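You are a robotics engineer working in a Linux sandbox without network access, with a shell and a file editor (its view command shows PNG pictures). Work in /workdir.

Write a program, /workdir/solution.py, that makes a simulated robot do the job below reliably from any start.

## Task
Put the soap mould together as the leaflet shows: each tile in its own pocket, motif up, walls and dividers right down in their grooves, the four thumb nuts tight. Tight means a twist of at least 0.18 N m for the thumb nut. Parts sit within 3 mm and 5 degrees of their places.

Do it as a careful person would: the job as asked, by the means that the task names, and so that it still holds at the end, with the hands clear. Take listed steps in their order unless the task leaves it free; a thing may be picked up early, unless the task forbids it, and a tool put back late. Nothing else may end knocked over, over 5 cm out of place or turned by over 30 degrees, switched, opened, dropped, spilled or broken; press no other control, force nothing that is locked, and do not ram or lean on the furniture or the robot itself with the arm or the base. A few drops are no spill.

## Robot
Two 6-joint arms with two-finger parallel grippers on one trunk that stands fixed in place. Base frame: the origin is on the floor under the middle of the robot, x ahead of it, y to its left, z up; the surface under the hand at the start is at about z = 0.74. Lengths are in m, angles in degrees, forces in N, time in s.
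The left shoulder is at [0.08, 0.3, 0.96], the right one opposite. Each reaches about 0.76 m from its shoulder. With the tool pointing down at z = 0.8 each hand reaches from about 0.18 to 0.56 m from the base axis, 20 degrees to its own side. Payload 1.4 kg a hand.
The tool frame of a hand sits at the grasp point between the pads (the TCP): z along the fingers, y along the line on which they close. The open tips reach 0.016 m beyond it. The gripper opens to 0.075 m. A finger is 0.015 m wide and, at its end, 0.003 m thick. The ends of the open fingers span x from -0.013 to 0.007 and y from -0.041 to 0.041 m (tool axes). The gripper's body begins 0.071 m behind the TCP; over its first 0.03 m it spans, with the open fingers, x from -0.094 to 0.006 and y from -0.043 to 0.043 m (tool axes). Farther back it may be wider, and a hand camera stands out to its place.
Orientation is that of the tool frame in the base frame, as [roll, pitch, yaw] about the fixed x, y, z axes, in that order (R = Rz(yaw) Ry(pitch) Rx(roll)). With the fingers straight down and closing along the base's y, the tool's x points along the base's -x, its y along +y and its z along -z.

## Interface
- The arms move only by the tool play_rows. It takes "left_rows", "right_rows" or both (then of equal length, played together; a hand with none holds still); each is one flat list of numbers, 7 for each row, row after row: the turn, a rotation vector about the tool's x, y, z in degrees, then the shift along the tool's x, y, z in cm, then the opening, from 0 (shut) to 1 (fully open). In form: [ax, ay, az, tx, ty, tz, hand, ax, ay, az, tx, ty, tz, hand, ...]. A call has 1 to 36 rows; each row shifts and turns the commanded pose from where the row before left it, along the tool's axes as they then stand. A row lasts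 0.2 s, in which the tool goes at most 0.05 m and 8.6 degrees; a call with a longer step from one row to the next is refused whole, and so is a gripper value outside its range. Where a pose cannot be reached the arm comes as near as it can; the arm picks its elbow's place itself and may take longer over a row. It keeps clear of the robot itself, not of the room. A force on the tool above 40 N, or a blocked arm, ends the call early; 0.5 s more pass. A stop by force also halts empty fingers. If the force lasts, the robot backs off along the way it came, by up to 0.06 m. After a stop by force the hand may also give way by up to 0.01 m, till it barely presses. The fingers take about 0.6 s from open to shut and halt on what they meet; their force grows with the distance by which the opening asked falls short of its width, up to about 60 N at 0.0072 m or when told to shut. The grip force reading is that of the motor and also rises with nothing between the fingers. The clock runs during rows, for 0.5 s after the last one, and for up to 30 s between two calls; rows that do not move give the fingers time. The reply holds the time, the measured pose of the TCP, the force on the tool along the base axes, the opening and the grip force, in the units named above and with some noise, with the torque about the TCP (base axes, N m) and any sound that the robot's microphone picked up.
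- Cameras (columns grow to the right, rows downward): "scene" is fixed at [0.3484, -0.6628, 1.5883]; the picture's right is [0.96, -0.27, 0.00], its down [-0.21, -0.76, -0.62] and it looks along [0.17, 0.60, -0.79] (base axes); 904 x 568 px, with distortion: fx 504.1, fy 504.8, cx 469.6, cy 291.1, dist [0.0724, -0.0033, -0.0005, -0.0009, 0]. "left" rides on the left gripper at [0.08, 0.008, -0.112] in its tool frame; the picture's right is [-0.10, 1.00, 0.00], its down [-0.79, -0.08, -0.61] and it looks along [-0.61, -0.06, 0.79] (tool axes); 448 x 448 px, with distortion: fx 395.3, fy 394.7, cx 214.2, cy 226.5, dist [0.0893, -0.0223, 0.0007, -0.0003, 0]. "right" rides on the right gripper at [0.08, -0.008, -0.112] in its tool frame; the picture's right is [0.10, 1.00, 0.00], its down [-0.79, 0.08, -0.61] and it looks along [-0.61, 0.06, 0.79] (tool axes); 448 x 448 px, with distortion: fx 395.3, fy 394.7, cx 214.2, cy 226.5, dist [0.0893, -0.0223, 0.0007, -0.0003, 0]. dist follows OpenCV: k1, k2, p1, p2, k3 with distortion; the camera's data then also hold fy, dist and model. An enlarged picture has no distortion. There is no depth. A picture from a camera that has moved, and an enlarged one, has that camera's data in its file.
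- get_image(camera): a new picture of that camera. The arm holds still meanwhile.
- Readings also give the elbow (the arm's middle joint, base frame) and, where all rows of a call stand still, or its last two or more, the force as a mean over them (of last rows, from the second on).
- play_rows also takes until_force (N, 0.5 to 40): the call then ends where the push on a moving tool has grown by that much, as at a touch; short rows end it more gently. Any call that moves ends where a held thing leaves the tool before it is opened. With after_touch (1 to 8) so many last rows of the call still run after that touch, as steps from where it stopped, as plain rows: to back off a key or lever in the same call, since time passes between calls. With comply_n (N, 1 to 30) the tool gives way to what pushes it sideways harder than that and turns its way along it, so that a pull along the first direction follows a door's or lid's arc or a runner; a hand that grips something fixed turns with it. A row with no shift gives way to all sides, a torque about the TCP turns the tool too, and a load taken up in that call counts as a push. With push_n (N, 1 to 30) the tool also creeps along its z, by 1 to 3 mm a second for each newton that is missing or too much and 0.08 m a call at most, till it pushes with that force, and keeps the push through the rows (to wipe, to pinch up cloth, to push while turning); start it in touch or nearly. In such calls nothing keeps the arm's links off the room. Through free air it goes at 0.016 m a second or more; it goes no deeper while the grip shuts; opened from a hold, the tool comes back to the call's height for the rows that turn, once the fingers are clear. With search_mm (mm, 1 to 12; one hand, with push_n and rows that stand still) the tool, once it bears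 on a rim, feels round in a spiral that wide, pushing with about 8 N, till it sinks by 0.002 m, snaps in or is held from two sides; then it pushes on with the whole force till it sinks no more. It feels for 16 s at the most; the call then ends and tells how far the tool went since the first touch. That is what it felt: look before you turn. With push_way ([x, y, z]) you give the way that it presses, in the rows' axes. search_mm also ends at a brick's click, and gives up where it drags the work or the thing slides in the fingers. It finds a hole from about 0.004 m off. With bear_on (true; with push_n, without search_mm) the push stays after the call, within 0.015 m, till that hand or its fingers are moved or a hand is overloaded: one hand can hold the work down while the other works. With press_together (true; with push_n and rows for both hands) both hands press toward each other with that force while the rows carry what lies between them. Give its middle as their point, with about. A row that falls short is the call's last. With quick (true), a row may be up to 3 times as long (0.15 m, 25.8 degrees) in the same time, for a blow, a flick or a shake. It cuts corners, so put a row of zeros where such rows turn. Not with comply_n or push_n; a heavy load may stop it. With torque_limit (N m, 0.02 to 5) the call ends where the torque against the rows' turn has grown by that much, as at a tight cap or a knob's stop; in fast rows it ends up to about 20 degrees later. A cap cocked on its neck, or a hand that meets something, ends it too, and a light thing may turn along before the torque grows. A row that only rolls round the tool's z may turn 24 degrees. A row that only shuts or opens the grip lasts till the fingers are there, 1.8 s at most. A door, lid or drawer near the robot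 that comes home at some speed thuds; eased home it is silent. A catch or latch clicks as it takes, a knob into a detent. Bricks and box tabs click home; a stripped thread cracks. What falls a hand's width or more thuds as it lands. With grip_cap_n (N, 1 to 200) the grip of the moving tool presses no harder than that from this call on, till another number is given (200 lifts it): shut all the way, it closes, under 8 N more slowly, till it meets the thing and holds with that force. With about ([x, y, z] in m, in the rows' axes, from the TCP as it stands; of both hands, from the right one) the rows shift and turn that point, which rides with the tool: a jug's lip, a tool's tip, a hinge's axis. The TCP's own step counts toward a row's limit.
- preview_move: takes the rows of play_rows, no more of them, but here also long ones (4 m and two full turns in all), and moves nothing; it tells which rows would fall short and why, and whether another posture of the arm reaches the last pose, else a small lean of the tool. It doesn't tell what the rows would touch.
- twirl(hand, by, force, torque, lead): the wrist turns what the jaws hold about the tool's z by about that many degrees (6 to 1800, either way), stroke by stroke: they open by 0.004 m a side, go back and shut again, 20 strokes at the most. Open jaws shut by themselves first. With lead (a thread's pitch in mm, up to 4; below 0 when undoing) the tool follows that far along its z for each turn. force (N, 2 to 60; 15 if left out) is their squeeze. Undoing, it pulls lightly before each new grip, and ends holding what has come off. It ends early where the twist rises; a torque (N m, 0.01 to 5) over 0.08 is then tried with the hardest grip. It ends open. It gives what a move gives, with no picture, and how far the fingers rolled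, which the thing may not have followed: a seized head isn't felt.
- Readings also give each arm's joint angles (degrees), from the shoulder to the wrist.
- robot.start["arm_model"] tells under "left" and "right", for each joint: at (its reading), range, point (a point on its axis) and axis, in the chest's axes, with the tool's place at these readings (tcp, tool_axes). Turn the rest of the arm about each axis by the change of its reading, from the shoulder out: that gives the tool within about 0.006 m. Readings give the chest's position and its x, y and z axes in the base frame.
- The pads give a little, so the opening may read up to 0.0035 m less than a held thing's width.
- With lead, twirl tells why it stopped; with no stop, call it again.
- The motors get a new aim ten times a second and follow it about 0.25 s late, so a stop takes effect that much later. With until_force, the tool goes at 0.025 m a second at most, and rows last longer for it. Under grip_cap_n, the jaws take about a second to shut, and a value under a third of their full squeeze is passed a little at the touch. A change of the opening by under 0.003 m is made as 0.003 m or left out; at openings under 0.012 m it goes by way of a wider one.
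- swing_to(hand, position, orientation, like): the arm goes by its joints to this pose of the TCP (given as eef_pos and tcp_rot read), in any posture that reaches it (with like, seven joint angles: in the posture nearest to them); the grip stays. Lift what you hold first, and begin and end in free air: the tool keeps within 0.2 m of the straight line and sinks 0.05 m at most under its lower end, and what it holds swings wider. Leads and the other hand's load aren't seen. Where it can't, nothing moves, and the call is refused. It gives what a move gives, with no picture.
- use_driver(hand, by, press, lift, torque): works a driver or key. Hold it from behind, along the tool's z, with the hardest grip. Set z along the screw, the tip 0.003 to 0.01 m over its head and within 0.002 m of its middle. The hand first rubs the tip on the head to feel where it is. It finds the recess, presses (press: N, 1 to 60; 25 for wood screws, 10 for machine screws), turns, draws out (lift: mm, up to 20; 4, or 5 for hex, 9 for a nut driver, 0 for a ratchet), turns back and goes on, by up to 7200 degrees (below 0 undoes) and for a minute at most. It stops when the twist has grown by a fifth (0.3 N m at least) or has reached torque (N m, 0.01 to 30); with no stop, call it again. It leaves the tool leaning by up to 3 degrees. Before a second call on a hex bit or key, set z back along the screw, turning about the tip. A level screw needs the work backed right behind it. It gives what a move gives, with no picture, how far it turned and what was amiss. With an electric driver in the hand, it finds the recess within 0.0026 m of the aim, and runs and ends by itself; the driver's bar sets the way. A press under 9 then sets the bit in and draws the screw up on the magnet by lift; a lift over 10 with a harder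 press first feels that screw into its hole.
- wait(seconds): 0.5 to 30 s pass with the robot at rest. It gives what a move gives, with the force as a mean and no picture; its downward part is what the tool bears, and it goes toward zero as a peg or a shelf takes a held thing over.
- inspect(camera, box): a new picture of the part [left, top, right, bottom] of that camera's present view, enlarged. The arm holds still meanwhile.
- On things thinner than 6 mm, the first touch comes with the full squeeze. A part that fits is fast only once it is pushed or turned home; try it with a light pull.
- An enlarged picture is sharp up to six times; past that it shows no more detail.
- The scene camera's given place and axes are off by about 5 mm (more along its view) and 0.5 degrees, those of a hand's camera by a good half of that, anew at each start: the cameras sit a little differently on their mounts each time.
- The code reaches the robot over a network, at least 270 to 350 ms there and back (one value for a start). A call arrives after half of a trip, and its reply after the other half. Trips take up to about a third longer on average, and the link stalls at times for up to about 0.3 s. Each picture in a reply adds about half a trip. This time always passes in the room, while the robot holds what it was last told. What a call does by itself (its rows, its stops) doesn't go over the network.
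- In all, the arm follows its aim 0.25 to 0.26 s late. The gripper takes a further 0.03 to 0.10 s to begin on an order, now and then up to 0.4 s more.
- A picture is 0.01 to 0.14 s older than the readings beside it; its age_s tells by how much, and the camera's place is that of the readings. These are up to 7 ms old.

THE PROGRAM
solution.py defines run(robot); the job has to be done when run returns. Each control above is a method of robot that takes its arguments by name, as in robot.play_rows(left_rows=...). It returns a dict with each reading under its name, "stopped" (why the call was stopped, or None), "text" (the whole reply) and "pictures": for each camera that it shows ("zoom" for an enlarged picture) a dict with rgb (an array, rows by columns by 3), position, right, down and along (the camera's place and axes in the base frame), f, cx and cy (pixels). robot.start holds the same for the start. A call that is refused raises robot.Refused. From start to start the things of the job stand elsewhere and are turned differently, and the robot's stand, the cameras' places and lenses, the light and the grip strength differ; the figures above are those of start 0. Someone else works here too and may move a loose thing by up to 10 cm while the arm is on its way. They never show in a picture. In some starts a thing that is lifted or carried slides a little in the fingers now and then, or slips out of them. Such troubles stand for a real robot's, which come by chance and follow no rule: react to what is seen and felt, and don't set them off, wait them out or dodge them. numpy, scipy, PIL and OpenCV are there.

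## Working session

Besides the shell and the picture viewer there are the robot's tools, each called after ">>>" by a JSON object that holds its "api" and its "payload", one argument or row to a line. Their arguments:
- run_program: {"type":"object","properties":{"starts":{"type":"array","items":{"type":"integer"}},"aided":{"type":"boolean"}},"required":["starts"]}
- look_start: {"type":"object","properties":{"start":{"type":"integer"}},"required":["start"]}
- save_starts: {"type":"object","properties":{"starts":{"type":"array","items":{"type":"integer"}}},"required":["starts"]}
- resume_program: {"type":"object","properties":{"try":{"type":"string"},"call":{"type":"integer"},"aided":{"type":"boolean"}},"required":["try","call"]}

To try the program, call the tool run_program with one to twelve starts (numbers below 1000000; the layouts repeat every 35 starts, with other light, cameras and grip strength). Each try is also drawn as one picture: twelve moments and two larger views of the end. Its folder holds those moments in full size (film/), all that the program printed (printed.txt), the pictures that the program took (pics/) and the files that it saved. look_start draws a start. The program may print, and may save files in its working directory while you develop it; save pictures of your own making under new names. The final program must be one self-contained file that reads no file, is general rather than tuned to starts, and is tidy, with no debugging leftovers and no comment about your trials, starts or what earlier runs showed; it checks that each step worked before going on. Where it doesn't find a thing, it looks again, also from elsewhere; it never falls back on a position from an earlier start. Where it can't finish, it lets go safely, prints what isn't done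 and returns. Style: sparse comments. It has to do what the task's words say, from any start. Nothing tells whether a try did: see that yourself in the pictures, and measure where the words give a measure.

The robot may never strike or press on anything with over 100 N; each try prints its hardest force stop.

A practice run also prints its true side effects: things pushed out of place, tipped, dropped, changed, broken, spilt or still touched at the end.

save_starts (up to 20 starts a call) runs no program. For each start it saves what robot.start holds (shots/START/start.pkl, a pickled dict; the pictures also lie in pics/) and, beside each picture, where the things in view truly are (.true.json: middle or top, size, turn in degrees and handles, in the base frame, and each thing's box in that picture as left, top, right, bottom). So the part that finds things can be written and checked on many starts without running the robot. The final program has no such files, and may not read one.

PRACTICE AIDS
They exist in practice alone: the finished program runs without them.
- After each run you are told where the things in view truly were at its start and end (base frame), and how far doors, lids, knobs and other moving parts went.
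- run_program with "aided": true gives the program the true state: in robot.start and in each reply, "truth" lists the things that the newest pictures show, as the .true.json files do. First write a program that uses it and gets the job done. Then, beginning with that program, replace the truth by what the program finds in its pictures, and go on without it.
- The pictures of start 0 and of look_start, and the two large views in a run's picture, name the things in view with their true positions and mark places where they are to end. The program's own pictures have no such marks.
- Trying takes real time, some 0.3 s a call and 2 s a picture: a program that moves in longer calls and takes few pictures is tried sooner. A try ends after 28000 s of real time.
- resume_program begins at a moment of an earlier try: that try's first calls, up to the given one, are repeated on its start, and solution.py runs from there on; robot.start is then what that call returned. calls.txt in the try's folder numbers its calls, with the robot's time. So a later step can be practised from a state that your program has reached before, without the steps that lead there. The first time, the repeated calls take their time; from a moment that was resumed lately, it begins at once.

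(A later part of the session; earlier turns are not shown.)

```bash
cd /workdir && cat src/30_arm.py
```

```text
# ---------------------------------------------------------------- the arms

LIMITS = np.array([(-148, 173), (-88, 118), (2, 175), (-88, 88), (2, 178), (-118, 118)]) * DEG
STRAIGHTEST, ELBOW_PLAY = 26 * DEG, 8.5 * DEG
WIDEST = 0.075


class Trouble(Exception):
    """A step did not work."""


def camera_pose(picture):
    return pose(np.c_[picture['right'], picture['down'], picture['along']], picture['position'])


class Arm:
    """The readings' kinematics, and a calibrated copy of them that tells where the tool truly is."""

    def __init__(self, name):
        self.name, self.side = name, 1 if name == 'left' else -1
        s = self.side
        self.foot = np.array([0.06, 0.3 * s, 0.96])
        self.pivots = self.foot + [(0, 0, 0), (0.02, 0, 0), (0.02, 0, 0.264), (-0.04, 0, 0.509), (-0.04, 0, 0.583),
                                   (-0.04, 0, 0.583), (0.004, -0.1663 * s, 0.583)]
        self.axes = np.array([(0, 0, -s), (0, 1, 0), (0, 1, 0), (0, 1, 0), (-s, 0, 0), (0, 1, 0)], float)
        self.home = pose(np.array([(1, 0, 0), (0, 0, -s), (0, s, 0)]), self.pivots[6])
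        self.screws = np.zeros((6, 4, 4))
        for screw, axis, pivot in zip(self.screws, self.axes, self.pivots):
            screw[:3, :3], screw[:3, 3] = np.cross(np.eye(3), axis), np.cross(pivot, axis)
        along = unit(np.array([-0.6092, -0.0596 * s, 0.7908]))
        right = unit(np.cross(along, UP))
        self.tool = Node(np.eye(4))
        self.camera = Node(pose(np.c_[right, np.cross(along, right), along], (0.08, 0.0078 * s, -0.112)), self.tool)
        self.sightings, self.flaws, self.doubt = [], np.zeros(48), np.eye(48)
        self.links = self.flawed_links(self.flaws)
        self.fix = np.eye(4)
        self.q = self.read = self.aim = self.opening = self.held = None
        self.asked = WIDEST

    def flawed_links(self, flaws):
        """Each link is a little out of shape, and each joint reads off."""
        twists = flaws[:42].reshape(7, 6) * np.vstack([spread(10, 0.4), [spread(0.8, 0.15)] * 5, spread(1.5, 0.3)])
        twists[:6, 3:] += self.axes * (flaws[42:] * (0.7, 0.7, 1, 3, 2, 2) * DEG)[:, None]
        twists[:2, 4] += np.array([-0.7, 0.8]) * DEG
        return [shift(*p) @ from_twist(x) @ shift(*-p) for p, x in zip(self.pivots, twists)]

    def forward(self, q, links=None):
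        q = np.asarray(q)[..., None, None]
        T = np.eye(4)
        for i, screw in enumerate(self.screws):
            if links:
                T = T @ links[i]
            T = T @ (np.eye(4) + np.sin(q[..., i, :, :]) * screw + (1 - np.cos(q[..., i, :, :])) * screw @ screw)
        return (T @ links[6] if links else T) @ self.home

    def body(self):
        T, parts = np.eye(4), [Thing('hand', self.tool.T)]
        for kind, screw, angle in zip((None, 'upper arm', 'forearm', 'wrist'), self.screws, self.true_posture(self.q, self.links)):
            T = T @ (np.eye(4) + np.sin(angle) * screw + (1 - np.cos(angle)) * screw @ screw)
            parts += [Thing(kind, T @ shift(*self.foot))] if kind else []
        return parts + [Thing('finger', self.tool.T @ np.diag([1, side, 1, 1]) @ shift(y=self.opening / 2)) for side in (1, -1)]

    def backward(self, T):
        x, z = T[..., :3, 0], T[..., :3, 2]
        wrist = T[..., :3, 3] - 0.1663 * z - 0.044 * x - self.foot
        out = unit(wrist * (1, 1, 0))
        dot = lambda a, b: (a * b).sum(-1)
        pitch = np.arctan2(dot(z, out), z[..., 2]) % (2 * np.pi)
        level = out * np.cos(pitch)[..., None] - UP * np.sin(pitch)[..., None]
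        r, h = dot(wrist, out) - 0.02 - 0.074 * np.sin(pitch), wrist[..., 2] - 0.074 * np.cos(pitch)
        upper, fore = 0.264, np.hypot(0.06, 0.245)
        bend = np.arccos(np.clip((r * r + h * h - upper ** 2 - fore ** 2) / (2 * upper * fore), -1, 1))
        q2 = np.arctan2(r, h) - np.arctan2(fore * np.sin(bend), upper + fore * np.cos(bend))
        q3 = bend + np.arctan2(0.06, 0.245)
        return np.stack([-self.side * np.arctan2(out[..., 1], out[..., 0]), q2, q3, pitch - q2 - q3,
                         np.arccos(np.clip(-self.side * dot(z, np.cross(UP, out)), -1, 1)),
                         -self.side * np.arctan2(dot(np.cross(level, x), z), dot(level, x))], -1)

    def true_posture(self, q, links):
        """The wrist sags, and the elbow is never farther from its reading than its play."""
        sagged, pitch = np.array(q), np.sum(q[..., 1:4], -1)
        sagged[..., 3] += 0.8 * DEG * np.sin(pitch)
        sagged[..., 4] -= 0.5 * DEG * np.cos(pitch) * np.cos(q[..., 4])
        true = self.backward(self.forward(sagged, links))
        excess = np.clip(true[..., 2], q[..., 2] - ELBOW_PLAY, q[..., 2] + ELBOW_PLAY) - true[..., 2]
        return true + excess[..., None] * (0, -0.49, 1, -0.51, 0, 0)

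    def truly(self, q):
        return self.fix @ self.forward(self.true_posture(q, self.links))

    def solve(self, T):
        """The joint readings at which the tool truly has this pose (or these poses)."""
        q = true = self.backward(inverse(self.fix) @ np.asarray(T))
        for _ in range(5):
            q = q + wrap(true - self.true_posture(q, self.links))
        q[..., 2] = np.where(true[..., 2] < STRAIGHTEST - ELBOW_PLAY, 0, q[..., 2])
        return q

    def ease(self, q):
        """How far the posture is from the nearest joint limit and from the stretched arm."""
        return np.minimum(np.minimum(q - LIMITS[:, 0], LIMITS[:, 1] - q).min(-1) - 2 * DEG, q[..., 2] - STRAIGHTEST)

    def take(self, read):
        self.read = read
        self.tool.T = self.truly(self.q) @ inverse(self.forward(self.q)) @ read

    def keep_fix(self):
        """Keeps what a fit has made of the tool's pose as a correction for the moves nearby."""
        fitted = self.tool.T
        self.fix = np.eye(4)
        self.take(self.read)
        self.fix, self.tool.T = fitted @ inverse(self.tool.T), fitted

    def linearise(self, q):
        """The camera's pose, and how it changes with the flaws."""
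        C = self.forward(self.true_posture(q, self.links)) @ self.camera.T
        back = inverse(C)
        D = np.array([back @ self.forward(self.true_posture(q, self.flawed_links(self.flaws + step))) @ self.camera.T
                      for step in 1e-3 * np.eye(48)])
        return C, np.moveaxis(np.concatenate([D[..., :3, 3], D[..., (2, 0, 1), (1, 2, 0)]], -1), 0, -1) / 1e-3

    def camera_doubt(self, q):
        J = self.linearise(q)[1]
        return J @ self.doubt @ np.swapaxes(J, -1, -2) + np.diag(spread(0.8, 0.15) ** 2)

    def learn(self, camera, covariance):
        """Takes the camera's fitted pose as a sighting, and fits the flaws to all sightings."""
        seen = camera @ inverse(self.read @ self.camera.T) @ self.forward(self.q) @ self.camera.T
        self.sightings.append((self.q, seen, inverse(np.linalg.cholesky(covariance + np.diag(spread(0.6, 0.12) ** 2)))))
        qs, seen, whiten = map(np.array, zip(*self.sightings))
        for _ in range(2):
            C, J = self.linearise(qs)
            r = np.einsum('nij,nj->ni', whiten, [to_twist(D) for D in inverse(C) @ seen])
            w = 1 / np.sqrt(1 + (r * r).mean(1) / 9) if _ else np.ones(len(r))
            J, r = (w[:, None, None] * whiten @ J).reshape(-1, 48), (w[:, None] * r).ravel()
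            self.doubt = inverse(J.T @ J + np.eye(48))
            self.flaws = self.flaws + self.doubt @ (J.T @ r - self.flaws)
            self.links = self.flawed_links(self.flaws)
        self.take(self.read)


class Rig:
    """Talks to the robot."""

    def __init__(self, robot):
        self.robot = robot
        self.left, self.right = self.arms = Arm('left'), Arm('right')
        self.scene = Node(camera_pose(robot.start['pictures']['scene']))
        self.update(robot.start)

    def other(self, arm):
        return self.arms[arm is self.left]

    def update(self, reply):
        self.reply = reply
        for arm in self.arms:
            roll, pitch, yaw = np.array(reply[arm.name + '_tcp_rot']) * DEG
            arm.q = np.delete(reply[arm.name + '_joint angles'], 2) * DEG
            arm.take(pose(turn((0, 0, yaw)) @ turn((0, pitch, 0)) @ turn((roll, 0, 0)), reply[arm.name + '_eef_pos']))
            arm.opening = reply[arm.name + '_opening']
            arm.aim = arm.read
        return reply

    def play(self, paths, **options):
        """Plays paths of poses, given as the readings would have them, and tells why they were stopped, if so."""
        paths = {arm: line(arm.aim, path[0], 0.04, 8 * DEG) + list(path[1:]) for arm, path in paths.items()}
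        count = max(map(len, paths.values()))
        for first in range(0, count, 36):
            rows, aims = {}, {}
            for arm, path in paths.items():
                poses = [arm.aim] + [path[min(i, len(path) - 1)] for i in range(first, min(first + 36, count))]
                steps = np.array([to_twist(inverse(a) @ b) for a, b in zip(poses, poses[1:])])
                table = np.c_[steps[:, 3:] / DEG, steps[:, :3] * 100, np.full(len(steps), arm.asked / WIDEST)]
                rows[arm.name + '_rows'], aims[arm] = np.round(table, 5).ravel().tolist(), poses[-1]
            stopped = self.update(self.robot.play_rows(**rows, **options))['stopped']
            if stopped:
                return stopped
            if first + 36 < count:
                for arm, aim in aims.items():
                    arm.aim = aim

    def rows_through(self, arm, postures, step=0.04):
        """Poses for a way through these postures, straight in the joints' space."""
        path, last = [], arm.q
        for q in postures:
            fine = arm.forward(np.linspace(last, q, 9))
            lengths = [max(np.array(gap(a, b)) / (step, 7.5 * DEG)) for a, b in zip(fine, fine[1:])]
            path += list(arm.forward(np.linspace(last, q, int(8 * max(lengths)) + 2)[1:]))
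            last = q
        return path

    def rows_along(self, arm, poses, step):
        """Poses for a way that is truly straight between these poses."""
        path = [arm.tool.T]
        for T in poses:
            path += line(path[-1], T, step)
        return self.reachable(arm, path[1:])

    def reachable(self, arm, poses):
        """True poses as the readings would have them."""
        postures = arm.solve(poses)
        if arm.ease(postures).min() < -6 * DEG:
            raise Trouble(f'the {arm.name} arm cannot reach there')
        return list(arm.forward(postures))

    def follow(self, paths, **options):
        stopped = self.play(paths, **options)
        if stopped:
            raise Trouble(stopped)

    def move(self, arm, *poses, step=0.02, **options):
        self.follow({arm: self.rows_along(arm, poses, step)}, **options)

    def settle(self, arm, T, within=0.7 * MM, lever=0.05, tries=3):
        """Corrects the tool's pose till it is that near, for points as far from it as the lever."""
        for _ in range(tries):
            offset, angle = gap(arm.tool.T, T)
            if np.hypot(offset, angle * lever) < within:
                break
            self.move(arm, T)

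    def grip(self, widths, **options):
        for arm, width in widths.items():
            arm.asked = float(np.clip(width, 0, WIDEST))
        self.play({arm: [arm.read] * (3 if arm.asked == 0 else 1) for arm in widths}, **options)

    def picture(self, camera, box=None):
        if box is None:
            return self.robot.get_image(camera=camera)['pictures'][camera]
        return self.robot.inspect(camera=camera, box=[int(round(b)) for b in box])['pictures']['zoom']

    def look(self, arm, box=None):
        return View(self.picture(arm.name, box), arm.camera, self.other(arm).body()).mask_gripper(arm.opening)
```

```bash
cd /workdir && cat src/40_plan.py
```

```text
# ---------------------------------------------------------------- planning

def grid(*ranges, step):
    axes = [np.linspace(a, b, int(np.ceil((b - a) / step)) + 1) for a, b in ranges]
    return np.array(list(itertools.product(*axes)))


def hull_points(box, step, margin):
    points = grid(*box, step=step)
    points = points[(abs(points[:, :, None] - np.array(box)) < 1e-9).any((1, 2))]
    return np.c_[points, np.full(len(points), margin)]


def gripper_points():
    """Points on a finger and on the rest of the hand, each with the room that it needs."""
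    finger = []
    for z in np.r_[15.5:0:-3, -2:-61:-5.5] * MM:
        back, front, thick = (np.interp(-z, -FINGER[:, 0], FINGER[:, i]) for i in (1, 2, 3))
        room = np.interp(z, (-0.04, 0, 0.012), (0.003, 0.001, 0.0005))
        finger += [(x, y, z, room) for x, y in grid((back, front), (0, thick), step=0.0065) if y in (0, thick) or x in (back, front)]
    body = [hull_points([(-0.095, 0.006), (-0.048, 0.048), (-0.1, -0.06)], 0.014, 0.008),
            hull_points([(0.073, 0.097), (-0.02, 0.02), (-0.133, -0.109)], 0.013, 0.008),
            [(x, 0, -0.132, 0.012) for x in (0.0, 0.02, 0.04, 0.06)],
            [(-0.044, 0, z, 0.045) for z in (-0.12, -0.15, -0.18, -0.21)]]
    return np.array(finger), np.vstack(body)


FINGER_POINTS, BODY_POINTS = gripper_points()
PART_POINTS = {kind: hull_points(s.hull[0], 0.007 if kind != 'base' else 0.02, 0) for kind, s in SHAPES.items() if s.size.any()}


def hand_points(opening, held=None):
    finger = FINGER_POINTS + (0, opening / 2, 0, 0)
    clouds = [finger, finger * (1, -1, 1, 1), BODY_POINTS]
    if held:
        clouds.append(np.c_[apply(held.T, PART_POINTS[held.kind][:, :3]), PART_POINTS[held.kind][:, 3]])
    return np.vstack(clouds)


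def box_distance(points, boxes):
    d = np.maximum(boxes[:, :, 0] - points[:, None], points[:, None] - boxes[:, :, 1])
    return (np.linalg.norm(np.maximum(d, 0), axis=2) + np.minimum(d.max(2), 0)).min(1)


def clearance(T, cloud, things, enough=0.012, table=True):
    """The least room to spare between the points of a cloud at this pose and the things, the deck or the table."""
    points, need = apply(T, cloud[:, :3]), cloud[:, 3]
    least = min(enough, (points[:, 2] - need).min() - TABLE) if table else enough
    low, high = (points - need[:, None]).min(0), (points + need[:, None]).max(0)
    for thing in [DECK, *things]:
        W, hull = thing.world, thing.shape.hull
        middle, half = apply(W, hull[0].mean(1)), abs(W[:3, :3]) @ np.ptp(hull[0], axis=1) / 2
        if np.maximum(low - middle - half, middle - half - high).max() < least:
            local = (points - W[:3, 3]) @ W[:3, :3]
            near = box_distance(local, hull) - need < least
            if near.any():
                least = min(least, (box_distance(local[near], thing.shape.boxes) - need[near]).min())
    return least


def in_sight(eye, points, things):
    hidden = [blocked(apply(inverse(t.world), eye), apply(inverse(t.world), points), t.shape.boxes) for t in [DECK, *things]]
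    return ~np.any(hidden, 0)


def viewpoints(arm, target, distances, slopes=(25, 85), count=3000):
    """Postures from which the hand's camera sees the target over the fingers, with the directions that it looks in."""
    azimuth, slope, roll = RNG.uniform((-np.pi, slopes[0] * DEG, -np.pi), (np.pi, slopes[1] * DEG, np.pi), (count, 3)).T
    ways = np.c_[np.cos(azimuth) * np.cos(slope), np.sin(azimuth) * np.cos(slope), -np.sin(slope)]
    level = unit(np.cross(ways, UP))
    right = level * np.cos(roll)[:, None] + np.cross(ways, level) * np.sin(roll)[:, None]
    C = np.tile(np.eye(4), (count, 1, 1))
    C[:, :3] = np.stack([right, np.cross(ways, right), ways, target - ways * RNG.uniform(*distances, (count, 1))], -1)
    poses = C @ pose(turn((-0.2, 0, 0))) @ inverse(arm.camera.T)
    postures = arm.solve(poses)
    good = (arm.ease(postures) > 4 * DEG) & (poses[:, 0, 3] > 0.22) & (poses[:, 2, 2] < -0.3)
    return postures[good], ways[good]


def raised(T, height):
    return shift(z=height) @ T


def lifted(arm, q, height):
    """A posture with the tool that high over the same spot, leaning outwards as far as the reach asks for."""
    T = arm.truly(q)
    if T[2, 3] >= height:
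        return q
    T[2, 3] = height
    across = np.cross(unit((T[:3, 3] - arm.foot) * (1, 1, 0)), UP)
    leans = np.r_[0:60:3, -3:-30:-3] * DEG
    postures = arm.solve([about(T[:3, 3], across * lean) @ T for lean in leans])
    return postures[(np.minimum(arm.ease(postures), min(arm.ease(q), 3 * DEG)) - 0.02 * abs(leans)).argmax()]


def lookout(arm, T):
    """A pose near this one from which the robot's deck does not hide what is under the hand."""
    spot = np.r_[T[0, 3] - 0.03, T[1, 3], TABLE]
    poses = np.array([about(T[:3, 3], (0, lean * DEG, 0)) @ T for lean in range(0, 31, 5)])
    for pose_, ease in zip(poses, arm.ease(arm.solve(poses))):
        if ease > 0 and in_sight((pose_ @ arm.camera.T)[:3, 3], spot[None], [])[0]:
            return pose_
    return T


def route(arm, goal, things):
    """Postures that lead to the goal by the lowest way over everything."""
    cloud = hand_points(max(arm.asked, arm.opening), arm.held)
    ends = [clearance(arm.truly(q), cloud, things) for q in (arm.q, goal)]
    best = None
    for height in TABLE + np.array([0.05, 0.075, 0.1, 0.125, 0.15, 0.18, 0.21, 0.25]):
        way = [arm.q, lifted(arm, arm.q, height), lifted(arm, goal, height), goal]
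        fine = np.vstack([np.linspace(a, b, int(abs(b - a) @ (0.5, 0.5, 0.4, 0.3, 0.3, 0.2) / 0.012) + 2)
                          for a, b in zip(way, way[1:])])
        poses = arm.truly(fine)
        room = np.inf
        for T in RNG.permutation(poses):
            allowed = [end + 0.25 * gap(T, E)[0] - 0.002 for end, E in zip(ends, poses[[0, -1]])]
            room = min(room, clearance(T, cloud, things, 0.02) - min(0.015, *allowed))
            if best and room < best[0]:
                break
        if not best or room > best[0]:
            best = room, [q for q, last in zip(way[1:], way) if abs(q - last).max() > 1e-6]
        if room >= 0:
            break
    return best[1]


# For each kind: heights of the fingertips over its underside, places along it, and how far the tool may lean across it.
GRIPS = {'tile': ((7,), (0, 8, 16), 0), 'long wall': ((29,), (0, 14, 45, 60), 12), 'end wall': ((31,), (0, 15, 30), 12),
         'long divider': ((33,), (0, 14, 45), 4), 'cross divider': ((33,), (18, 32, 45), 4), 'bar': ((2,), (0, 15, 30, 50), 0)}
# How far a part travels straight down into its place.
ENTRY = {'tile': 0.0054, 'long wall': 0.071, 'end wall': 0.05, 'long divider': 0.05, 'cross divider': 0.05, 'bar': 0.021,
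         'nut': 0.0}
HOVER = 0.03


def tip_pose(yaw, tilt, point):
    """The tool's pose with the middle of the fingertips over a point, and their lowest corner at its height."""
    T = downward(yaw, tilt)
    tips = apply(T, [(-0.005, 0, 0.0155), (0.0065, 0, 0.0155)])
    T[:3, 3] = np.array(point) - np.r_[tips.mean(0)[:2], tips[:, 2].min()]
    return T


def grasps_of(kind):
    """Poses of the tool in the part's frame, and how bad each is."""
    if kind == 'nut':
        return np.array([downward(a * DEG, 0, (0, 0, 0.019)) for a in range(0, 360, 10)]), np.zeros(36)
    heights, places, _ = GRIPS[kind]
    options = list(itertools.product((0, np.pi), range(-25, 46, 5), heights, {*places, *(-p for p in places)}))
    poses = [tip_pose(yaw, tilt * DEG, (place * MM, 0, height * MM)) for yaw, tilt, height, place in options]
    scale = 12 if kind == 'tile' else 25
    return np.array(poses), np.array([((tilt - 5) / 20) ** 2 + (place / scale) ** 2 for _, tilt, _, place in options])


GRASPS = {kind: grasps_of(kind) for kind in ENTRY}


def strain(arm, poses, rise):
    """How awkward it is for the arm to be at these poses and that much above them."""
    q = arm.solve(np.array([poses, raised(poses, rise)]))
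    ease = arm.ease(q).min(0)
    return np.where(ease > 0, (np.maximum(20 * DEG - ease, 0) / (10 * DEG)) ** 2 + ((q[0, :, 4] - np.pi / 2) / 0.9) ** 2, np.inf)


class Plan:
    def __init__(self, arm, grasp, lean, opening, goal, cost):
        self.arm, self.grasp, self.lean, self.opening, self.goal, self.cost = arm, grasp, lean, opening, goal, cost

    def pick(self, part):
        return leaning(part.world, self.grasp, self.lean)


def leaning(W, grasps, lean):
    top = shift(z=0.04)
    return W @ top @ pose(turn((lean, 0, 0))) @ inverse(top) @ grasps


def plan(arm, part, goals, things, at=None, entry=None):
    """The best way to take a part and put it at one of the goals, or None."""
    grasps, cost = GRASPS[part.kind]
    others = [t for t in things if t is not part]
    lying = Thing(part.kind, part.world if at is None else at)
    width, most = part.shape.size[1], GRIPS.get(part.kind, (0, 0, 0))[2]
    entry = ENTRY[part.kind] if entry is None else entry
    leans = np.linspace(-most, most, 5 if most else 1) * DEG
    picking = np.array([strain(arm, leaning(lying.world, grasps, a), HOVER) + (a / (4 * DEG)) ** 2 for a in leans])
    total = np.array([cost + picking.min(0) + strain(arm, goal @ grasps, entry + 0.008) for goal in goals])
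    best, takes = None, {}

    def take(g):
        T = leaning(lying.world, grasps[g], leans[picking[:, g].argmin()])
        if clearance(arm.forward(arm.solve(T)), hand_points(width + 0.018), [], table=False) < 0:
            return -1, 0
        options = []
        for spare in (0.018, 0.011, 0.006):
            opening = min(width + spare, WIDEST)
            if clearance(T, hand_points(opening + 0.02), [lying], table=False) < 0.001 or clearance(T, hand_points(opening), []) < 0:
                break
            options.append((min(clearance(T, hand_points(opening), others, table=False), spare / 2 - 0.0005), opening))
            if options[-1][0] > 0.005:
                break
        return max(options, default=(-1, 0))

    for k, g in zip(*np.unravel_index(np.argsort(total, None), total.shape)):
        if total[k, g] >= (best.cost if best else np.inf):
            break
        if g not in takes:
            takes[g] = take(g)
        room, opening = takes[g]
        if room < 0.0003:
            continue
        there = clearance(goals[k] @ grasps[g], hand_points(width + 0.003), others, table=False)
        value = total[k, g] + (max(0.005 - room, 0) / 0.002) ** 2 + (max(0.003 - there, 0) / 0.0015) ** 2
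        if there > 0 and (not best or value < best.cost):
            best = Plan(arm, grasps[g], leans[picking[:, g].argmin()], opening, goals[k], value)
    return best


def slot(x, y, z, *yaws):
    return [flat(x * MM, y * MM, z * MM, yaw * DEG) for yaw in yaws]


# The leaflet's steps: for each place in the base's frame, what goes there and the poses that it may have.
STEPS = [
    [(colour, 'tile', slot(x, y, PLATE - POCKET_DEPTH, 90, -90)) for colour, (x, y) in POCKETS.items() if x == 0],
    [(colour, 'tile', slot(x, y, PLATE - POCKET_DEPTH, 90, -90)) for colour, (x, y) in POCKETS.items() if x != 0],
    [('long wall', 'long wall', slot(0, y, PLATE, 180 * (y > 0))) for y in (83.5, -83.5)],
    [('end wall', 'end wall', slot(x, 0, PLATE, np.sign(x) * 90)) for x in (89, -89)],
    [('long divider', 'long divider', slot(0, 0, PLATE, 0, 180))],
    [('cross divider', 'cross divider', slot(x, 0, PLATE, 90, -90)) for x in (28.5, -28.5)],
    [('bar', 'bar', slot(x, 0, PLATE + 50, 90, -90)) for x in (104, -104)],
    [('nut', 'nut', slot(x, y, STUD_TOP, *range(0, 360, 10))) for x, y in STUDS],
]
```

```bash
cd /workdir && cat src/60_job.py
```

```text
# ---------------------------------------------------------------- the job

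class Job:
    def __init__(self, robot):
        self.rig = Rig(robot)
        self.things, self.placed, self.base = [], [], None

    def around(self, *but):
        return [t for t in self.things if t not in but]

    def obstacles(self, arm):
        return self.around(arm.held) + self.rig.other(arm).body()

    def swing(self, arm, T, opening=None):
        goal = arm.solve(T) if np.ndim(T) == 2 else T
        if arm.ease(goal) < -6 * DEG:
            raise Trouble(f'the {arm.name} arm cannot reach there')
        if opening is not None:
            arm.asked = opening
        way = route(arm, goal, self.obstacles(arm))
        if way:
            self.rig.follow({arm: self.rig.rows_through(arm, way)})
        arm.fix = np.eye(4)
        arm.take(arm.read)

    def park(self, arm):
        rest = np.array([-40, 12, 0, 0, 90, 0]) * DEG + np.array([0, 0, 92, 76, 0, 0]) * DEG
        if abs(arm.q - rest).max() > 5 * DEG:
            self.swing(arm, rest)

    def use(self, arm):
        self.park(self.rig.other(arm))

    def find_mount(self, arm, pictures):
        views = [View(p, arm.camera) for p in pictures]
        fingers = Thing('fingers', np.eye(4), parent=arm.tool)
        fit = Fit(views, [fingers], {arm.camera: spread(3, 0.25)}, spacing=3).search(count=6000).search(count=300).refine()
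        if fit.support()[0] < 0.55:
            fit.undo()

    def viewpoints(self, arm, count=1500):
        """Postures from which the hand's camera sees the base."""
        sight = unit(arm.camera.T[:3, 2] - 0.2 * arm.camera.T[:3, 1])
        poses = []
        for _ in range(count):
            T = downward(RNG.uniform(-np.pi, np.pi), RNG.uniform(-20, 35) * DEG) @ pose(turn((RNG.uniform(-0.3, 0.3), 0, 0)))
            target = apply(self.base.world, (*RNG.uniform(-0.04, 0.04, 2), 0.016))
            T[:3, 3] = target - T[:3, :3] @ (arm.camera.T[:3, 3] + sight * RNG.uniform(0.22, 0.44))
            low = apply(T, [(0, 0, 0.016), (0.1, 0, -0.11), (-0.096, 0, -0.047)])[:, 2].min()
            if low > TABLE + 0.135 and T[0, 3] > 0.24 and T[1, 3] * arm.side > -0.15 and (T[:3, :3] @ sight)[2] < -0.55:
                poses.append(T)
        postures = arm.solve(poses)
        return postures[arm.ease(postures) > 4 * DEG]

    def calibrate(self, arm):
        self.use(arm)
        postures = self.viewpoints(arm)[:150]
        for _ in range(16):
            if len(arm.sightings) >= 6:
                return
            if len(arm.sightings) < 2:
                steepness = -(arm.truly(postures) @ arm.camera.T)[:, 2, 2]
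                worth = steepness + 0.1 * RNG.random(len(postures))
            else:
                worth = np.linalg.slogdet(arm.camera_doubt(postures))[1] - 0.3 * abs(postures - arm.q).max(1)
            self.swing(arm, postures[worth.argmax()], WIDEST)
            postures = np.delete(postures, worth.argmax(), 0)
            view = self.rig.look(arm)
            view.camera = Node(arm.camera.world)
            doubt = np.linalg.cholesky(arm.camera_doubt(arm.q))
            fit = Fit([view], [self.base], {view.camera: doubt}, self.around())
            fit.search(count=20000 if len(arm.sightings) < 3 else 4000).search(count=300).refine()
            support, points = fit.support()
            if support > 0.68 and points > 60:
                arm.learn(view.camera.T, fit.error(view.camera))
        if len(arm.sightings) < 4:
            raise Trouble(f'the {arm.name} camera does not make out the base')

    def sight(self, arm, part, reach=5):
        """Fits the things on the table to a new picture from this hand; tells whether the part is there."""
        view = self.rig.look(arm)
        near = [t for t in self.around() if t is part or t.parent is None and gap(t.world, part.world)[0] < 0.13]
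        priors = {t: on_table(reach, 0.6 * reach) if t is part else on_table(3, 1.5) for t in near}
        priors[arm.tool] = spread(1.5, 0.3)
        fit = Fit([view], near, priors, self.around())
        fit.search([part, arm.tool], [part])
        for t in near:
            if t is not part:
                fit.search([t], [t], 500)
        support, points = fit.refine().support(part)
        if support < 0.55 or points < 12:
            fit.undo()
            return False
        arm.keep_fix()
        return True

    def pick(self, way, part):
        arm, rig = way.arm, self.rig
        self.use(arm)
        self.swing(arm, lookout(arm, raised(way.pick(part), HOVER)), way.opening)
        for reach in (5, 2, 2):
            if not self.sight(arm, part, reach):
                raise Trouble(f'the {part.name} is not where it was')
            hover = lookout(arm, raised(way.pick(part), HOVER))
            if gap(arm.tool.T, hover)[0] < 0.003:
                break
            rig.move(arm, hover)
        T = way.pick(part)
        rig.settle(arm, raised(T, part.shape.size[2] - (T[2, 3] - part.world[2, 3] - 0.019)), 0.001, tries=2)
        rig.move(arm, T, step=0.012)
        rig.settle(arm, T, 0.0012, tries=2)
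        if gap(arm.tool.T, T)[0] > 0.004:
            raise Trouble(f'the hand does not get down to the {part.name}')
        rig.grip({arm: 0})
        if not -0.004 < arm.opening - part.shape.size[1] < 0.002:
            raise Trouble(f'the fingers missed the {part.name}')
        part.attach(arm.tool)
        across = part.T[:3, 1] * np.sign(part.T[1, 1])
        part.T = pose(turn(np.cross(across, (0, 1, 0)))) @ part.T
        part.T[1, 3] -= (part.T @ np.r_[0, 0, part.shape.size[2] / 2, 1])[1]
        arm.held = part
        rig.move(arm, raised(T, HOVER), step=0.015)

    def observe(self, arm, goal, part):
        """Brings this hand's camera to where it sees the ends of the part go into their places."""
        length, _, height = part.shape.size
        entry = ENTRY[part.kind]
        points = apply(goal, grid((-length / 2, length / 2), (0, 0), (max(entry, height) + 0.002, entry + height), step=length / 6))
        postures, ways = viewpoints(arm, points.mean(0), max(0.2, 0.06 + 0.85 * length) + np.array([0, 0.14]), (20, 60))
        cameras = arm.truly(postures) @ arm.camera.T
        facing = abs(ways @ goal[:3, 1]) if part.kind != 'nut' else np.hypot(*ways.T[:2])
        worth = facing - 2 * np.linalg.norm(cameras[:, :3, 3] - points.mean(0), axis=1) - 0.05 * abs(postures - arm.q).max(1)
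        things, cloud, best = self.obstacles(arm), hand_points(WIDEST), (-np.inf, None)
        hand = self.rig.other(arm).body()
        things += [Thing(t.kind, raised(t.world, rise)) for t in hand for rise in (-entry - 0.012, 0.03)]
        for i in np.argsort(-worth)[:200]:
            if worth[i] < best[0]:
                break
            X = apply(inverse(cameras[i]), points)
            uv = X[:, :2] / X[:, 2:]
            seen = (abs(uv[:, 0]) < 0.5) & (uv[:, 1] > -0.54) & (uv[:, 1] < 0.1) & in_sight(cameras[i, :3, 3], points, hand)
            value = worth[i] + 2 * (seen.mean() - 1)
            if value > best[0] and clearance(arm.truly(postures[i]), cloud, things, 0.03) >= 0.025:
                best = value, postures[i]
        if best[1] is not None:
            self.swing(arm, best[1], WIDEST)
        return best[1] is not None

    def watch(self, arms, part, doubt):
        """Fits the part, and the mould under it, to new pictures from these hands."""
        k = doubt
        mould = [self.base] + [t for t in self.placed if t is not part]
        priors = {t: on_table(0.35 * k, 0.1 * k) for t in mould if t.kind != 'tile'}
        priors.update({arm.tool: spread(1.5 * k, 0.3 * k) for arm in arms})
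        priors[self.base] = on_table(3 * k, 1.2 * k)
        priors[part] = spread((3 * k, 0.3, 2 * k), (0.15, 3 * k, 0.25)) if part is arms[0].held else spread((1, 1, 3), (0.5, 2, 0.4))
        fit = Fit([self.rig.look(arm) for arm in arms], [part] + mould, priors, self.things, spacing=4)
        fit.search([self.base] + [arm.tool for arm in arms], mould, 4000).search([part], [part], 3000).refine()
        for arm in arms:
            arm.keep_fix()
        return fit

    def misfit(self, part, where):
        """How far each corner of the part's underside is from its place."""
        points = corners(part.shape.hull[0])[::2]
        return apply(inverse(self.base.world @ where) @ part.world, points) - points

    def place(self, arm, where):
        rig, part = self.rig, arm.held
        entry = ENTRY[part.kind]
        tool_at = lambda height: raised(self.base.world @ where @ inverse(part.T), height)
        self.swing(arm, tool_at(entry + 0.012))
        arms = [arm]
        if part.kind != 'tile' and self.observe(rig.other(arm), self.base.world @ where, part):
            arms.append(rig.other(arm))
        self.watch(arms, part, 1)
        for _ in range(3):
            rig.settle(arm, tool_at(entry + 0.0025), 0.0005, 0.07, 3)
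            self.watch(arms, part, 0.35)
            say('   hover', (self.misfit(part, where)[[0, 3]] * 1e3 - (0, 0, entry * 1e3)).round(1).ravel())
            if abs(self.misfit(part, where)[:, :2]).max() < 0.0007:
                break
        for attempt in range(8):
            self.rig.play({arm: rig.reachable(arm, self.stirred(part, arm.tool.T, tool_at(entry - 0.004), min(0.001 * attempt, 0.002)))})
            self.watch(arms, part, 0.6)
            say('   dip', attempt, (self.misfit(part, where)[[0, 3]] * 1e3 - (0, 0, entry * 1e3)).round(1).ravel(), rig.reply[arm.name + '_ft_force'], 'lag', (arm.tool.T[:3, 3] - tool_at(entry - 0.004)[:3, 3]) * 1e3)
            if self.misfit(part, where)[:, 2].max() < entry - 0.002:
                break
        else:
            raise Trouble(f'the {part.name} does not go in')
        for attempt in range(6):
            if attempt == 0:
                rig.play({arm: rig.rows_along(arm, [tool_at(-0.002)], 0.005)}, until_force=18)
            else:
                T = tool_at(self.misfit(part, where)[:, 2].mean())
                self.press(arm, self.stirred(part, T, T, min(0.001 * attempt, 0.002)), 8)
            self.watch(arms, part, 0.6)
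            say('   down', attempt, (self.misfit(part, where)[[0, 3]] * 1e3).round(1).ravel(), rig.reply[arm.name + '_ft_force'], 'lag', (arm.tool.T[:3, 3] - tool_at(0)[:3, 3]) * 1e3)
            if self.misfit(part, where)[:, 2].max() < 0.002:
                break
        else:
            raise Trouble(f'the {part.name} does not go home')
        rig.grip({arm: part.shape.size[1] + 0.004})
        arm.held = None
        part.parent, part.T = self.base, where.copy()
        self.placed.append(part)
        rig.move(arm, raised(arm.tool.T, HOVER), step=0.015)
        self.watch(arms, part, 0.6)
        say('  CHECK', part.name, (self.misfit(part, where)[[0, 3]] * 1e3).round(1).ravel())
        part.T = where.copy()

    def stirred(self, part, start, end, size):
        """Poses from start to end, and then round and round the end."""
        middle, lever = (end @ part.T)[:3, 3], part.shape.size[0] / 2
        poses = line(start, end, 0.002)
        for i, k in enumerate(np.arange(14) * np.pi / 3 + RNG.uniform(0, 6) if size else ()):
            r = size * min((i + 2) / 8, 1)
            poses.append(shift(r * np.cos(k), r * np.sin(k)) @ about(middle, UP * 0.6 * r / lever * np.sin(0.6 * k)) @ end)
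        return poses + [end]

    def press(self, arm, poses, force=4, **options):
        """Lets the tool creep straight down while it goes through these poses."""
        path = self.rig.reachable(arm, poses + [raised(poses[-1], -0.01)])
        way = arm.read[:3, :3].T @ unit(path.pop()[:3, 3] - path[-1][:3, 3])
        return self.rig.play({arm: path}, push_n=force, push_way=way.tolist(), **options)
```

```bash
cd /workdir && cat dev/debug.py dev/t1.py dev/t2.py dev/core.py dev/s0.py dev/build.py dev/p2.py dev/sheet.py
```

```text
# ======== development only
import pickle, time, os, traceback
np.set_printoptions(precision=2, suppress=True, linewidth=170)
DBG = dict(calls=0, fits=0, t0=time.time())
def say(*a): print(f"[{DBG['calls']} {time.time()-DBG['t0']:.0f}s]", *a, flush=True)
def tw(T): return to_twist(T)*[1e3,1e3,1e3,57.3,57.3,57.3]
class Tap:
    def __init__(s, robot): s._r=robot; s.start=robot.start; s.Refused=robot.Refused; s.truth={}
    def __getattr__(s, name):
        def call(**k):
            r=getattr(s._r,name)(**k); DBG['calls']+=1
            if r.get('stopped'): say('STOPPED',name,r['stopped'])
            if name not in('play_rows','get_image','inspect') or 'search_mm' in k or 'sound' in r['text'] or 'hear' in r['text']: say(name,'TEXT',[l for l in r['text'].split('\n') if not l.startswith(('left_','right_','chest','truth'))][:4])
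            if 'truth' in r: DBG['truth']=r['truth']
            return r
        return call
def overlay(view,edges):
    im=view.rgb[...,::-1].copy()
    for e in edges:
        if e.view is not view: continue
        for u,c,o in zip(e.uv,e.clear,e.offset):
            x,y=np.round(u).astype(int)
            if x>=0 and y>=0: im[y:y+2,x:x+2]=(255,0,255) if c>.2 and abs(o)<1 else (255,255,0)
    return im
_refine=Fit.refine
def refine(self,*a,**k):
    _refine(self,*a,**k)
    import sys
    who=sys._getframe(1).f_code.co_name
    if who in DBG.get('quiet',()): return self
    DBG['fits']+=1; os.makedirs('fits',exist_ok=True)
    cv2.imwrite(f"fits/{DBG['calls']:04d}_{who}.jpg",np.hstack([cv2.resize(overlay(v,self.edges),None,fx=448/v.rgb.shape[0],fy=448/v.rgb.shape[0]) for v in self.views]))
    moved={n:tw(inverse(self.start[n])@n.T) for n in self.priors}
    main=[t for t in self.things if t in self.priors and (t.parent is None or not isinstance(t.parent,Thing))][:3]
    say(' fit',who,'%.2f/%d'%self.support(),'|'.join(f"{t.name} %.2f/%d {moved[t].round(1)}"%self.support(t) for t in main),*[moved[n].round(1) for n in moved if not isinstance(n,Thing)])
    return self
Fit.refine=refine
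_play=Rig.play
def play(self,paths,**o):
    r=_play(self,paths,**o)
    if 'push_n' in o or DBG.get('verbose'):
        for arm,p in paths.items(): say('  play',arm.name,len(p),'pos',arm.tool.T[:3,3]*1e3,'off',(arm.read[:3,3]-p[-1][:3,3])*1e3,(rotvec(arm.read[:3,:3]@p[-1][:3,:3].T)/DEG).round(1),'F',self.reply[arm.name+'_ft_force'],'w %.1f'%(arm.opening*1e3))
    return r
Rig.play=play
def truth_things(truth):
    out=[]
    for t in truth:
        n=t['name']; kind={'mould base':'base','clamp bar':'bar','thumb nut':'nut'}.get(n,'tile' if 'tile' in n else n)
        out.append(Thing(kind,flat(*t['centre'][:2],t['foot_top_z'][0],(t['yaw']+90*(kind=='tile'))*DEG),n.split()[0] if kind=='tile' else kind))
    return out
def checkpoint(job):
    r=job.rig.robot; job.rig.robot=None; rep=job.rig.reply; job.rig.reply=None
    os.makedirs('ck',exist_ok=True); open(f"ck/{DBG['calls']}.pkl",'wb').write(dumps(job)); job.rig.robot=r; job.rig.reply=rep; say('checkpoint')
import io
class _P(pickle.Pickler):
    def persistent_id(s,o):
        if isinstance(o,type) and o.__name__ in globals() and globals()[o.__name__] is o: return ('c',o.__name__)
        if isinstance(o,Shape): return ('s',[k for k,v in SHAPES.items() if v is o][0])
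    def reducer_override(s,o):
        if not isinstance(o,type) and type(o).__name__ in globals() and globals()[type(o).__name__] is type(o) and hasattr(o,'__dict__'):
            import copyreg; return copyreg._reconstructor,(type(o),object,None),o.__dict__
        return NotImplemented
class _U(pickle.Unpickler):
    def persistent_load(s,p): return globals()[p[1]] if p[0]=='c' else SHAPES[p[1]]
def dumps(o): b=io.BytesIO(); _P(b).dump(o); return b.getvalue()
def restore(path,robot):
    job=_U(open(path,'rb')).load(); job.rig.robot=robot; DBG['calls']=int(os.path.basename(path)[:-4])
    if robot is not None and 'left_eef_pos' in robot.start: job.rig.update(robot.start)
    return job

def resume(robot):
    import glob
    t=robot.start['t'] if 't' in robot.start else float(robot.start['text'].split('t: ')[1].split()[0])
    if t==0: return None
    best=[]
    for f in glob.glob('/workdir/runs/*/ck/*.pkl'):
        n=int(os.path.basename(f)[:-4]); c=os.path.dirname(f)+'/../calls.txt'
        if not os.path.exists(c): continue
        for l in open(c):
            w=l.split()
            if w and w[0]==str(n) and abs(float(w[1])-t)<0.06: best.append(f)
    f=sorted(best)[-1]; job=restore(f,robot); say('resumed',f); return job
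FORCE=14
def run(robot):
    robot=Tap(robot); job=resume(robot)
    if not job:
        job=Job(robot); rig=job.rig
        job.things=truth_things(robot.start['truth']); job.base=job.things[0]
        D=[t for t in job.things if 'divider' in t.kind]; T=D[0].T.copy(); T[:3,3]=np.mean([d.T[:3,3] for d in D],0)-(0,0,.006); job.things.append(Thing('rack',T))
        for arm in rig.arms:
            job.find_mount(arm,[robot.start['pictures'][arm.name]])
        for arm in rig.arms: job.calibrate(arm)
        job.park(rig.right)
        checkpoint(job)
    rig=job.rig
    for step in STEPS[2*any('wall' in p.kind for p in job.placed):7]:
        for name,kind,slots in step:
            if any(gap(p.T,s)[0]<.006 and p.kind==kind for p in job.placed for s in slots): continue
            arm=rig.right if kind in('tile','bar') else rig.left
            t0=time.time()
            ways=[(plan(arm,p,[job.base.world@s for s in slots],job.things),p) for p in job.things if p.name==name and p not in job.placed]
            ways=[w for w in ways if w[0]]
            if not ways: say('no plan',name); continue
            way,part=min(ways,key=lambda w:w[0].cost)
            say('PLAN',name,'cost %.1f'%way.cost,'grasp',way.grasp[:3,3]*1e3,'tilt %.0f'%(np.arcsin(way.grasp[0,2])/DEG),'open',way.opening,'%.1fs'%(time.time()-t0))
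            where=inverse(job.base.world)@way.goal
            try: job.pick(way,part); job.place(arm,where); checkpoint(job)
            except Trouble as e:
                say('TROUBLE',e)
                if arm.held: print(' '*2100+'.'); return
                rig.grip({arm:way.opening}); rig.move(arm,raised(arm.tool.T,.03))
    job.park(rig.left); job.park(rig.right); checkpoint(job); print(' '*2100+'.')
def nut_at(job,where,part): return (tw(inverse(job.base.world@where)@part.world)).round(1)
def tau(rig,arm):
    F=np.array(rig.reply[arm.name+'_ft_force']); M=np.array(rig.reply[arm.name+'_moment']); r=arm.read[:3,0]*.044
    return 'Mz %.2f tau6 %.2f'%(M[2],(M+np.cross(r,F))[2]),F
def run(robot):
    robot=Tap(robot); job=resume(robot); rig=job.rig; arm=rig.right
    arms,part,where=job.info
    def span(p):
        yaws=np.arctan2(*(p-arm.foot)[1::-1])+np.arange(150,-150,-2)*DEG
        ok=arm.ease(arm.solve([downward(a,0,p) for a in yaws]))>3*DEG
        runs=[list(g) for k,g in itertools.groupby(range(len(ok)),lambda i:ok[i]) if k]
        r=max(runs,key=len); return yaws[r[0]],yaws[r[-1]]
    z=nut_at(job,where,part)[2]*MM
    def centre(): return (job.base.world@where)[:3,3]+UP*(z+.019)
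    hi,lo=span(centre()); say('span',hi/DEG,lo/DEG)
    a=hi
    for cap,n in ((22,7),(35,6),(200,8)):
        rig.grip({arm:0},grip_cap_n=cap)
        for i in range(n):
            a-=6*DEG
            rig.play({arm:rig.reachable(arm,[downward(a,0,centre())]*3)})
            b=lo+wrap(np.arctan2(-arm.tool.T[1,0],-arm.tool.T[0,0])-lo-2)+2
            say(cap,'cmd %.1f got %.1f'%((hi-a)/DEG,(hi-b)/DEG),*tau(rig,arm),'w %.1f'%(arm.opening*1e3),rig.reply['right_finger_force'],((arm.tool.T[:3,3]-centre())*1e3).round(1))
        rig.grip({arm:.04}); say('open',*tau(rig,arm))
        B=job.base.T.copy(); mould=[job.base]+job.placed; DBG['quiet']=('run',)
        fit=Fit([rig.look(arm)],mould,{part:spread((0,0,1),0),job.base:on_table(4,3),arm.tool:spread(.7,.15)},job.things,spacing=3)
        fit.search([job.base,arm.tool],mould,4000).search([part],[part],100).refine(); arm.keep_fix(); say('base',tw(inverse(B)@job.base.T)[[0,1,5]].round(1),nut_at(job,where,part))
    print(' '*2100+'.')
import sys,pickle,time,glob,json; sys.path.insert(0,'/workdir/dev')
for _f in sorted(glob.glob('/workdir/src/*.py')): exec(compile(open(_f).read(),_f,'exec'))
from sheet import sheet
np.set_printoptions(precision=3,suppress=True,linewidth=170)
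def overlay(view,edges,k=1):
    im=view.rgb[...,::-1].copy(); im[view.free==0]=im[view.free==0]//2+np.uint8([40,0,0])
    im=cv2.resize(im,None,fx=k,fy=k,interpolation=cv2.INTER_CUBIC)
    for e in edges:
        if e.view is not view: continue
        if not hasattr(e,'clear'): e.locate({}).measure(1.5)
        for u,c,o in zip(e.uv,e.clear,e.offset):
            x,y=np.round((u+.5)*k-.5).astype(int)
            im[max(y,0):max(y+2,0),max(x,0):max(x+2,0)]=(255,0,255) if c>.2 and abs(o)<1 else (255,255,0)
    return im
def truth_things(truth,rack=True):
    out=[]
    for t in truth:
        n=t['name']; kind={'mould base':'base','clamp bar':'bar','thumb nut':'nut'}.get(n,'tile' if 'tile' in n else n)
        out.append(Thing(kind,flat(*t['centre'][:2],t['foot_top_z'][0],(t['yaw']+90*(kind=='tile'))*DEG),n.split()[0] if kind=='tile' else kind))
    D=[t for t in out if 'divider' in t.kind]
    if rack and len(D)==3:
        T=D[0].T.copy(); T[:3,3]=np.mean([d.T[:3,3] for d in D],0)-(0,0,.006); out.append(Thing('rack',T))
    return out
def tw(T): return to_twist(T)*[1e3,1e3,1e3,57.3,57.3,57.3]
from core import *
from layouts import things as tt
def start(s): return pickle.load(open(f'/workdir/shots/{s}/start.pkl','rb'))
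def ray(p,u):
    K=np.array([[p['f'],0,p['cx']],[0,p.get('fy',p['f']),p['cy']],[0,0,1]]); x=cv2.undistortPoints(np.array([[u]],float),K,np.array(p['dist']))[0,0]
    C=camera_pose(p); return C[:3,3],unit(C[:3,:3]@np.r_[x,1])
def rectify(v,z,x0=.1,x1=.9,y0=-.75,y1=.65,k=500):
    X,Y=np.meshgrid(x1-np.arange(int((x1-x0)*k))/k,y1-np.arange(int((y1-y0)*k))/k,indexing='ij')
    uv=v.project(np.stack([X,Y,0*X+z],-1)).astype(np.float32); return cv2.remap(v.rgb[...,::-1],uv[...,0],uv[...,1],cv2.INTER_LINEAR)
if __name__=='__main__':
    A=np.zeros((3,3));b=np.zeros(3)
    for s,u in ((24,(619,465)),(19,(593,511)),(0,(297,541))):
        o,d=ray(start(s)['pictures']['scene'],u); print([ (o+d*(z-o[2])/d[2]).round(3) for z in (.87,.893)])
    ims=[]
    for s in range(35):
        p=start(s)['pictures']['scene']; im=rectify(View(p,Node(camera_pose(p))),.745,.1,.6,-.35,.35,420)
        for x in (.2,.3,.4): cv2.line(im,(0,int((.6-x)*420)),(12,int((.6-x)*420)),(0,255,255)); cv2.line(im,(280,int((.6-x)*420)),(294,int((.6-x)*420)),(0,255,255))
        cv2.putText(im,str(s),(4,14),0,.5,(0,255,255)); ims.append(im)
    sheet(ims,'../pics/s.png',6,210)
import glob,sys
def source(extra=()):
    return ''.join(open(f).read() for f in sorted(glob.glob('/workdir/src/*.py')))+''.join('\n'+open(f).read() for f in extra)
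if __name__=='__main__':
    open('/workdir/solution.py','w').write(source(sys.argv[1:]).rstrip()+'\n')
from core import *
from layouts import things as tt
L,R=Arm('left'),Arm('right')
for s in map(int,sys.argv[1:]):
    T=truth_things(tt(s)); base=T[0]; placed=[]; out=[]
    for step in STEPS[:7]:
        for name,kind,slots in step:
            arm=R if kind in('tile','bar') else L
            ways=[(plan(arm,p,[base.world@s for s in slots],T),p) for p in T if p.name==name and p not in placed]; ways=[w for w in ways if w[0]]
            if not ways: out.append('--'); continue
            way,part=min(ways,key=lambda w:w[0].cost); part.T=way.goal; placed.append(part); out.append('%2.0f'%way.cost)
    print(s,base.T[:2,3],round(yaw_of(base.T)/DEG),' '.join(out))
import sys,cv2,numpy as np
def sheet(ims,out,cols=3,h=448):
    ims=[cv2.resize(i,(int(i.shape[1]*h/i.shape[0]),h),interpolation=cv2.INTER_AREA if i.shape[0]>h else cv2.INTER_CUBIC) for i in ims]
    w=max(i.shape[1] for i in ims); rows=(len(ims)+cols-1)//cols
    W=np.zeros((rows*h,cols*w,3),np.uint8)
    for k,i in enumerate(ims): W[k//cols*h:k//cols*h+h,k%cols*w:k%cols*w+i.shape[1]]=i
    cv2.imwrite(out,W)
if __name__=='__main__':
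    cols,h=int(sys.argv[1]),int(sys.argv[2])
    ims=[]
    for f in sys.argv[3:]:
        i=cv2.imread(f); cv2.putText(i,f.split('/')[-1][:-4],(4,14),0,.45,(0,255,255)); ims.append(i)
    sheet(ims,'/workdir/pics/s.png',cols,h)
```

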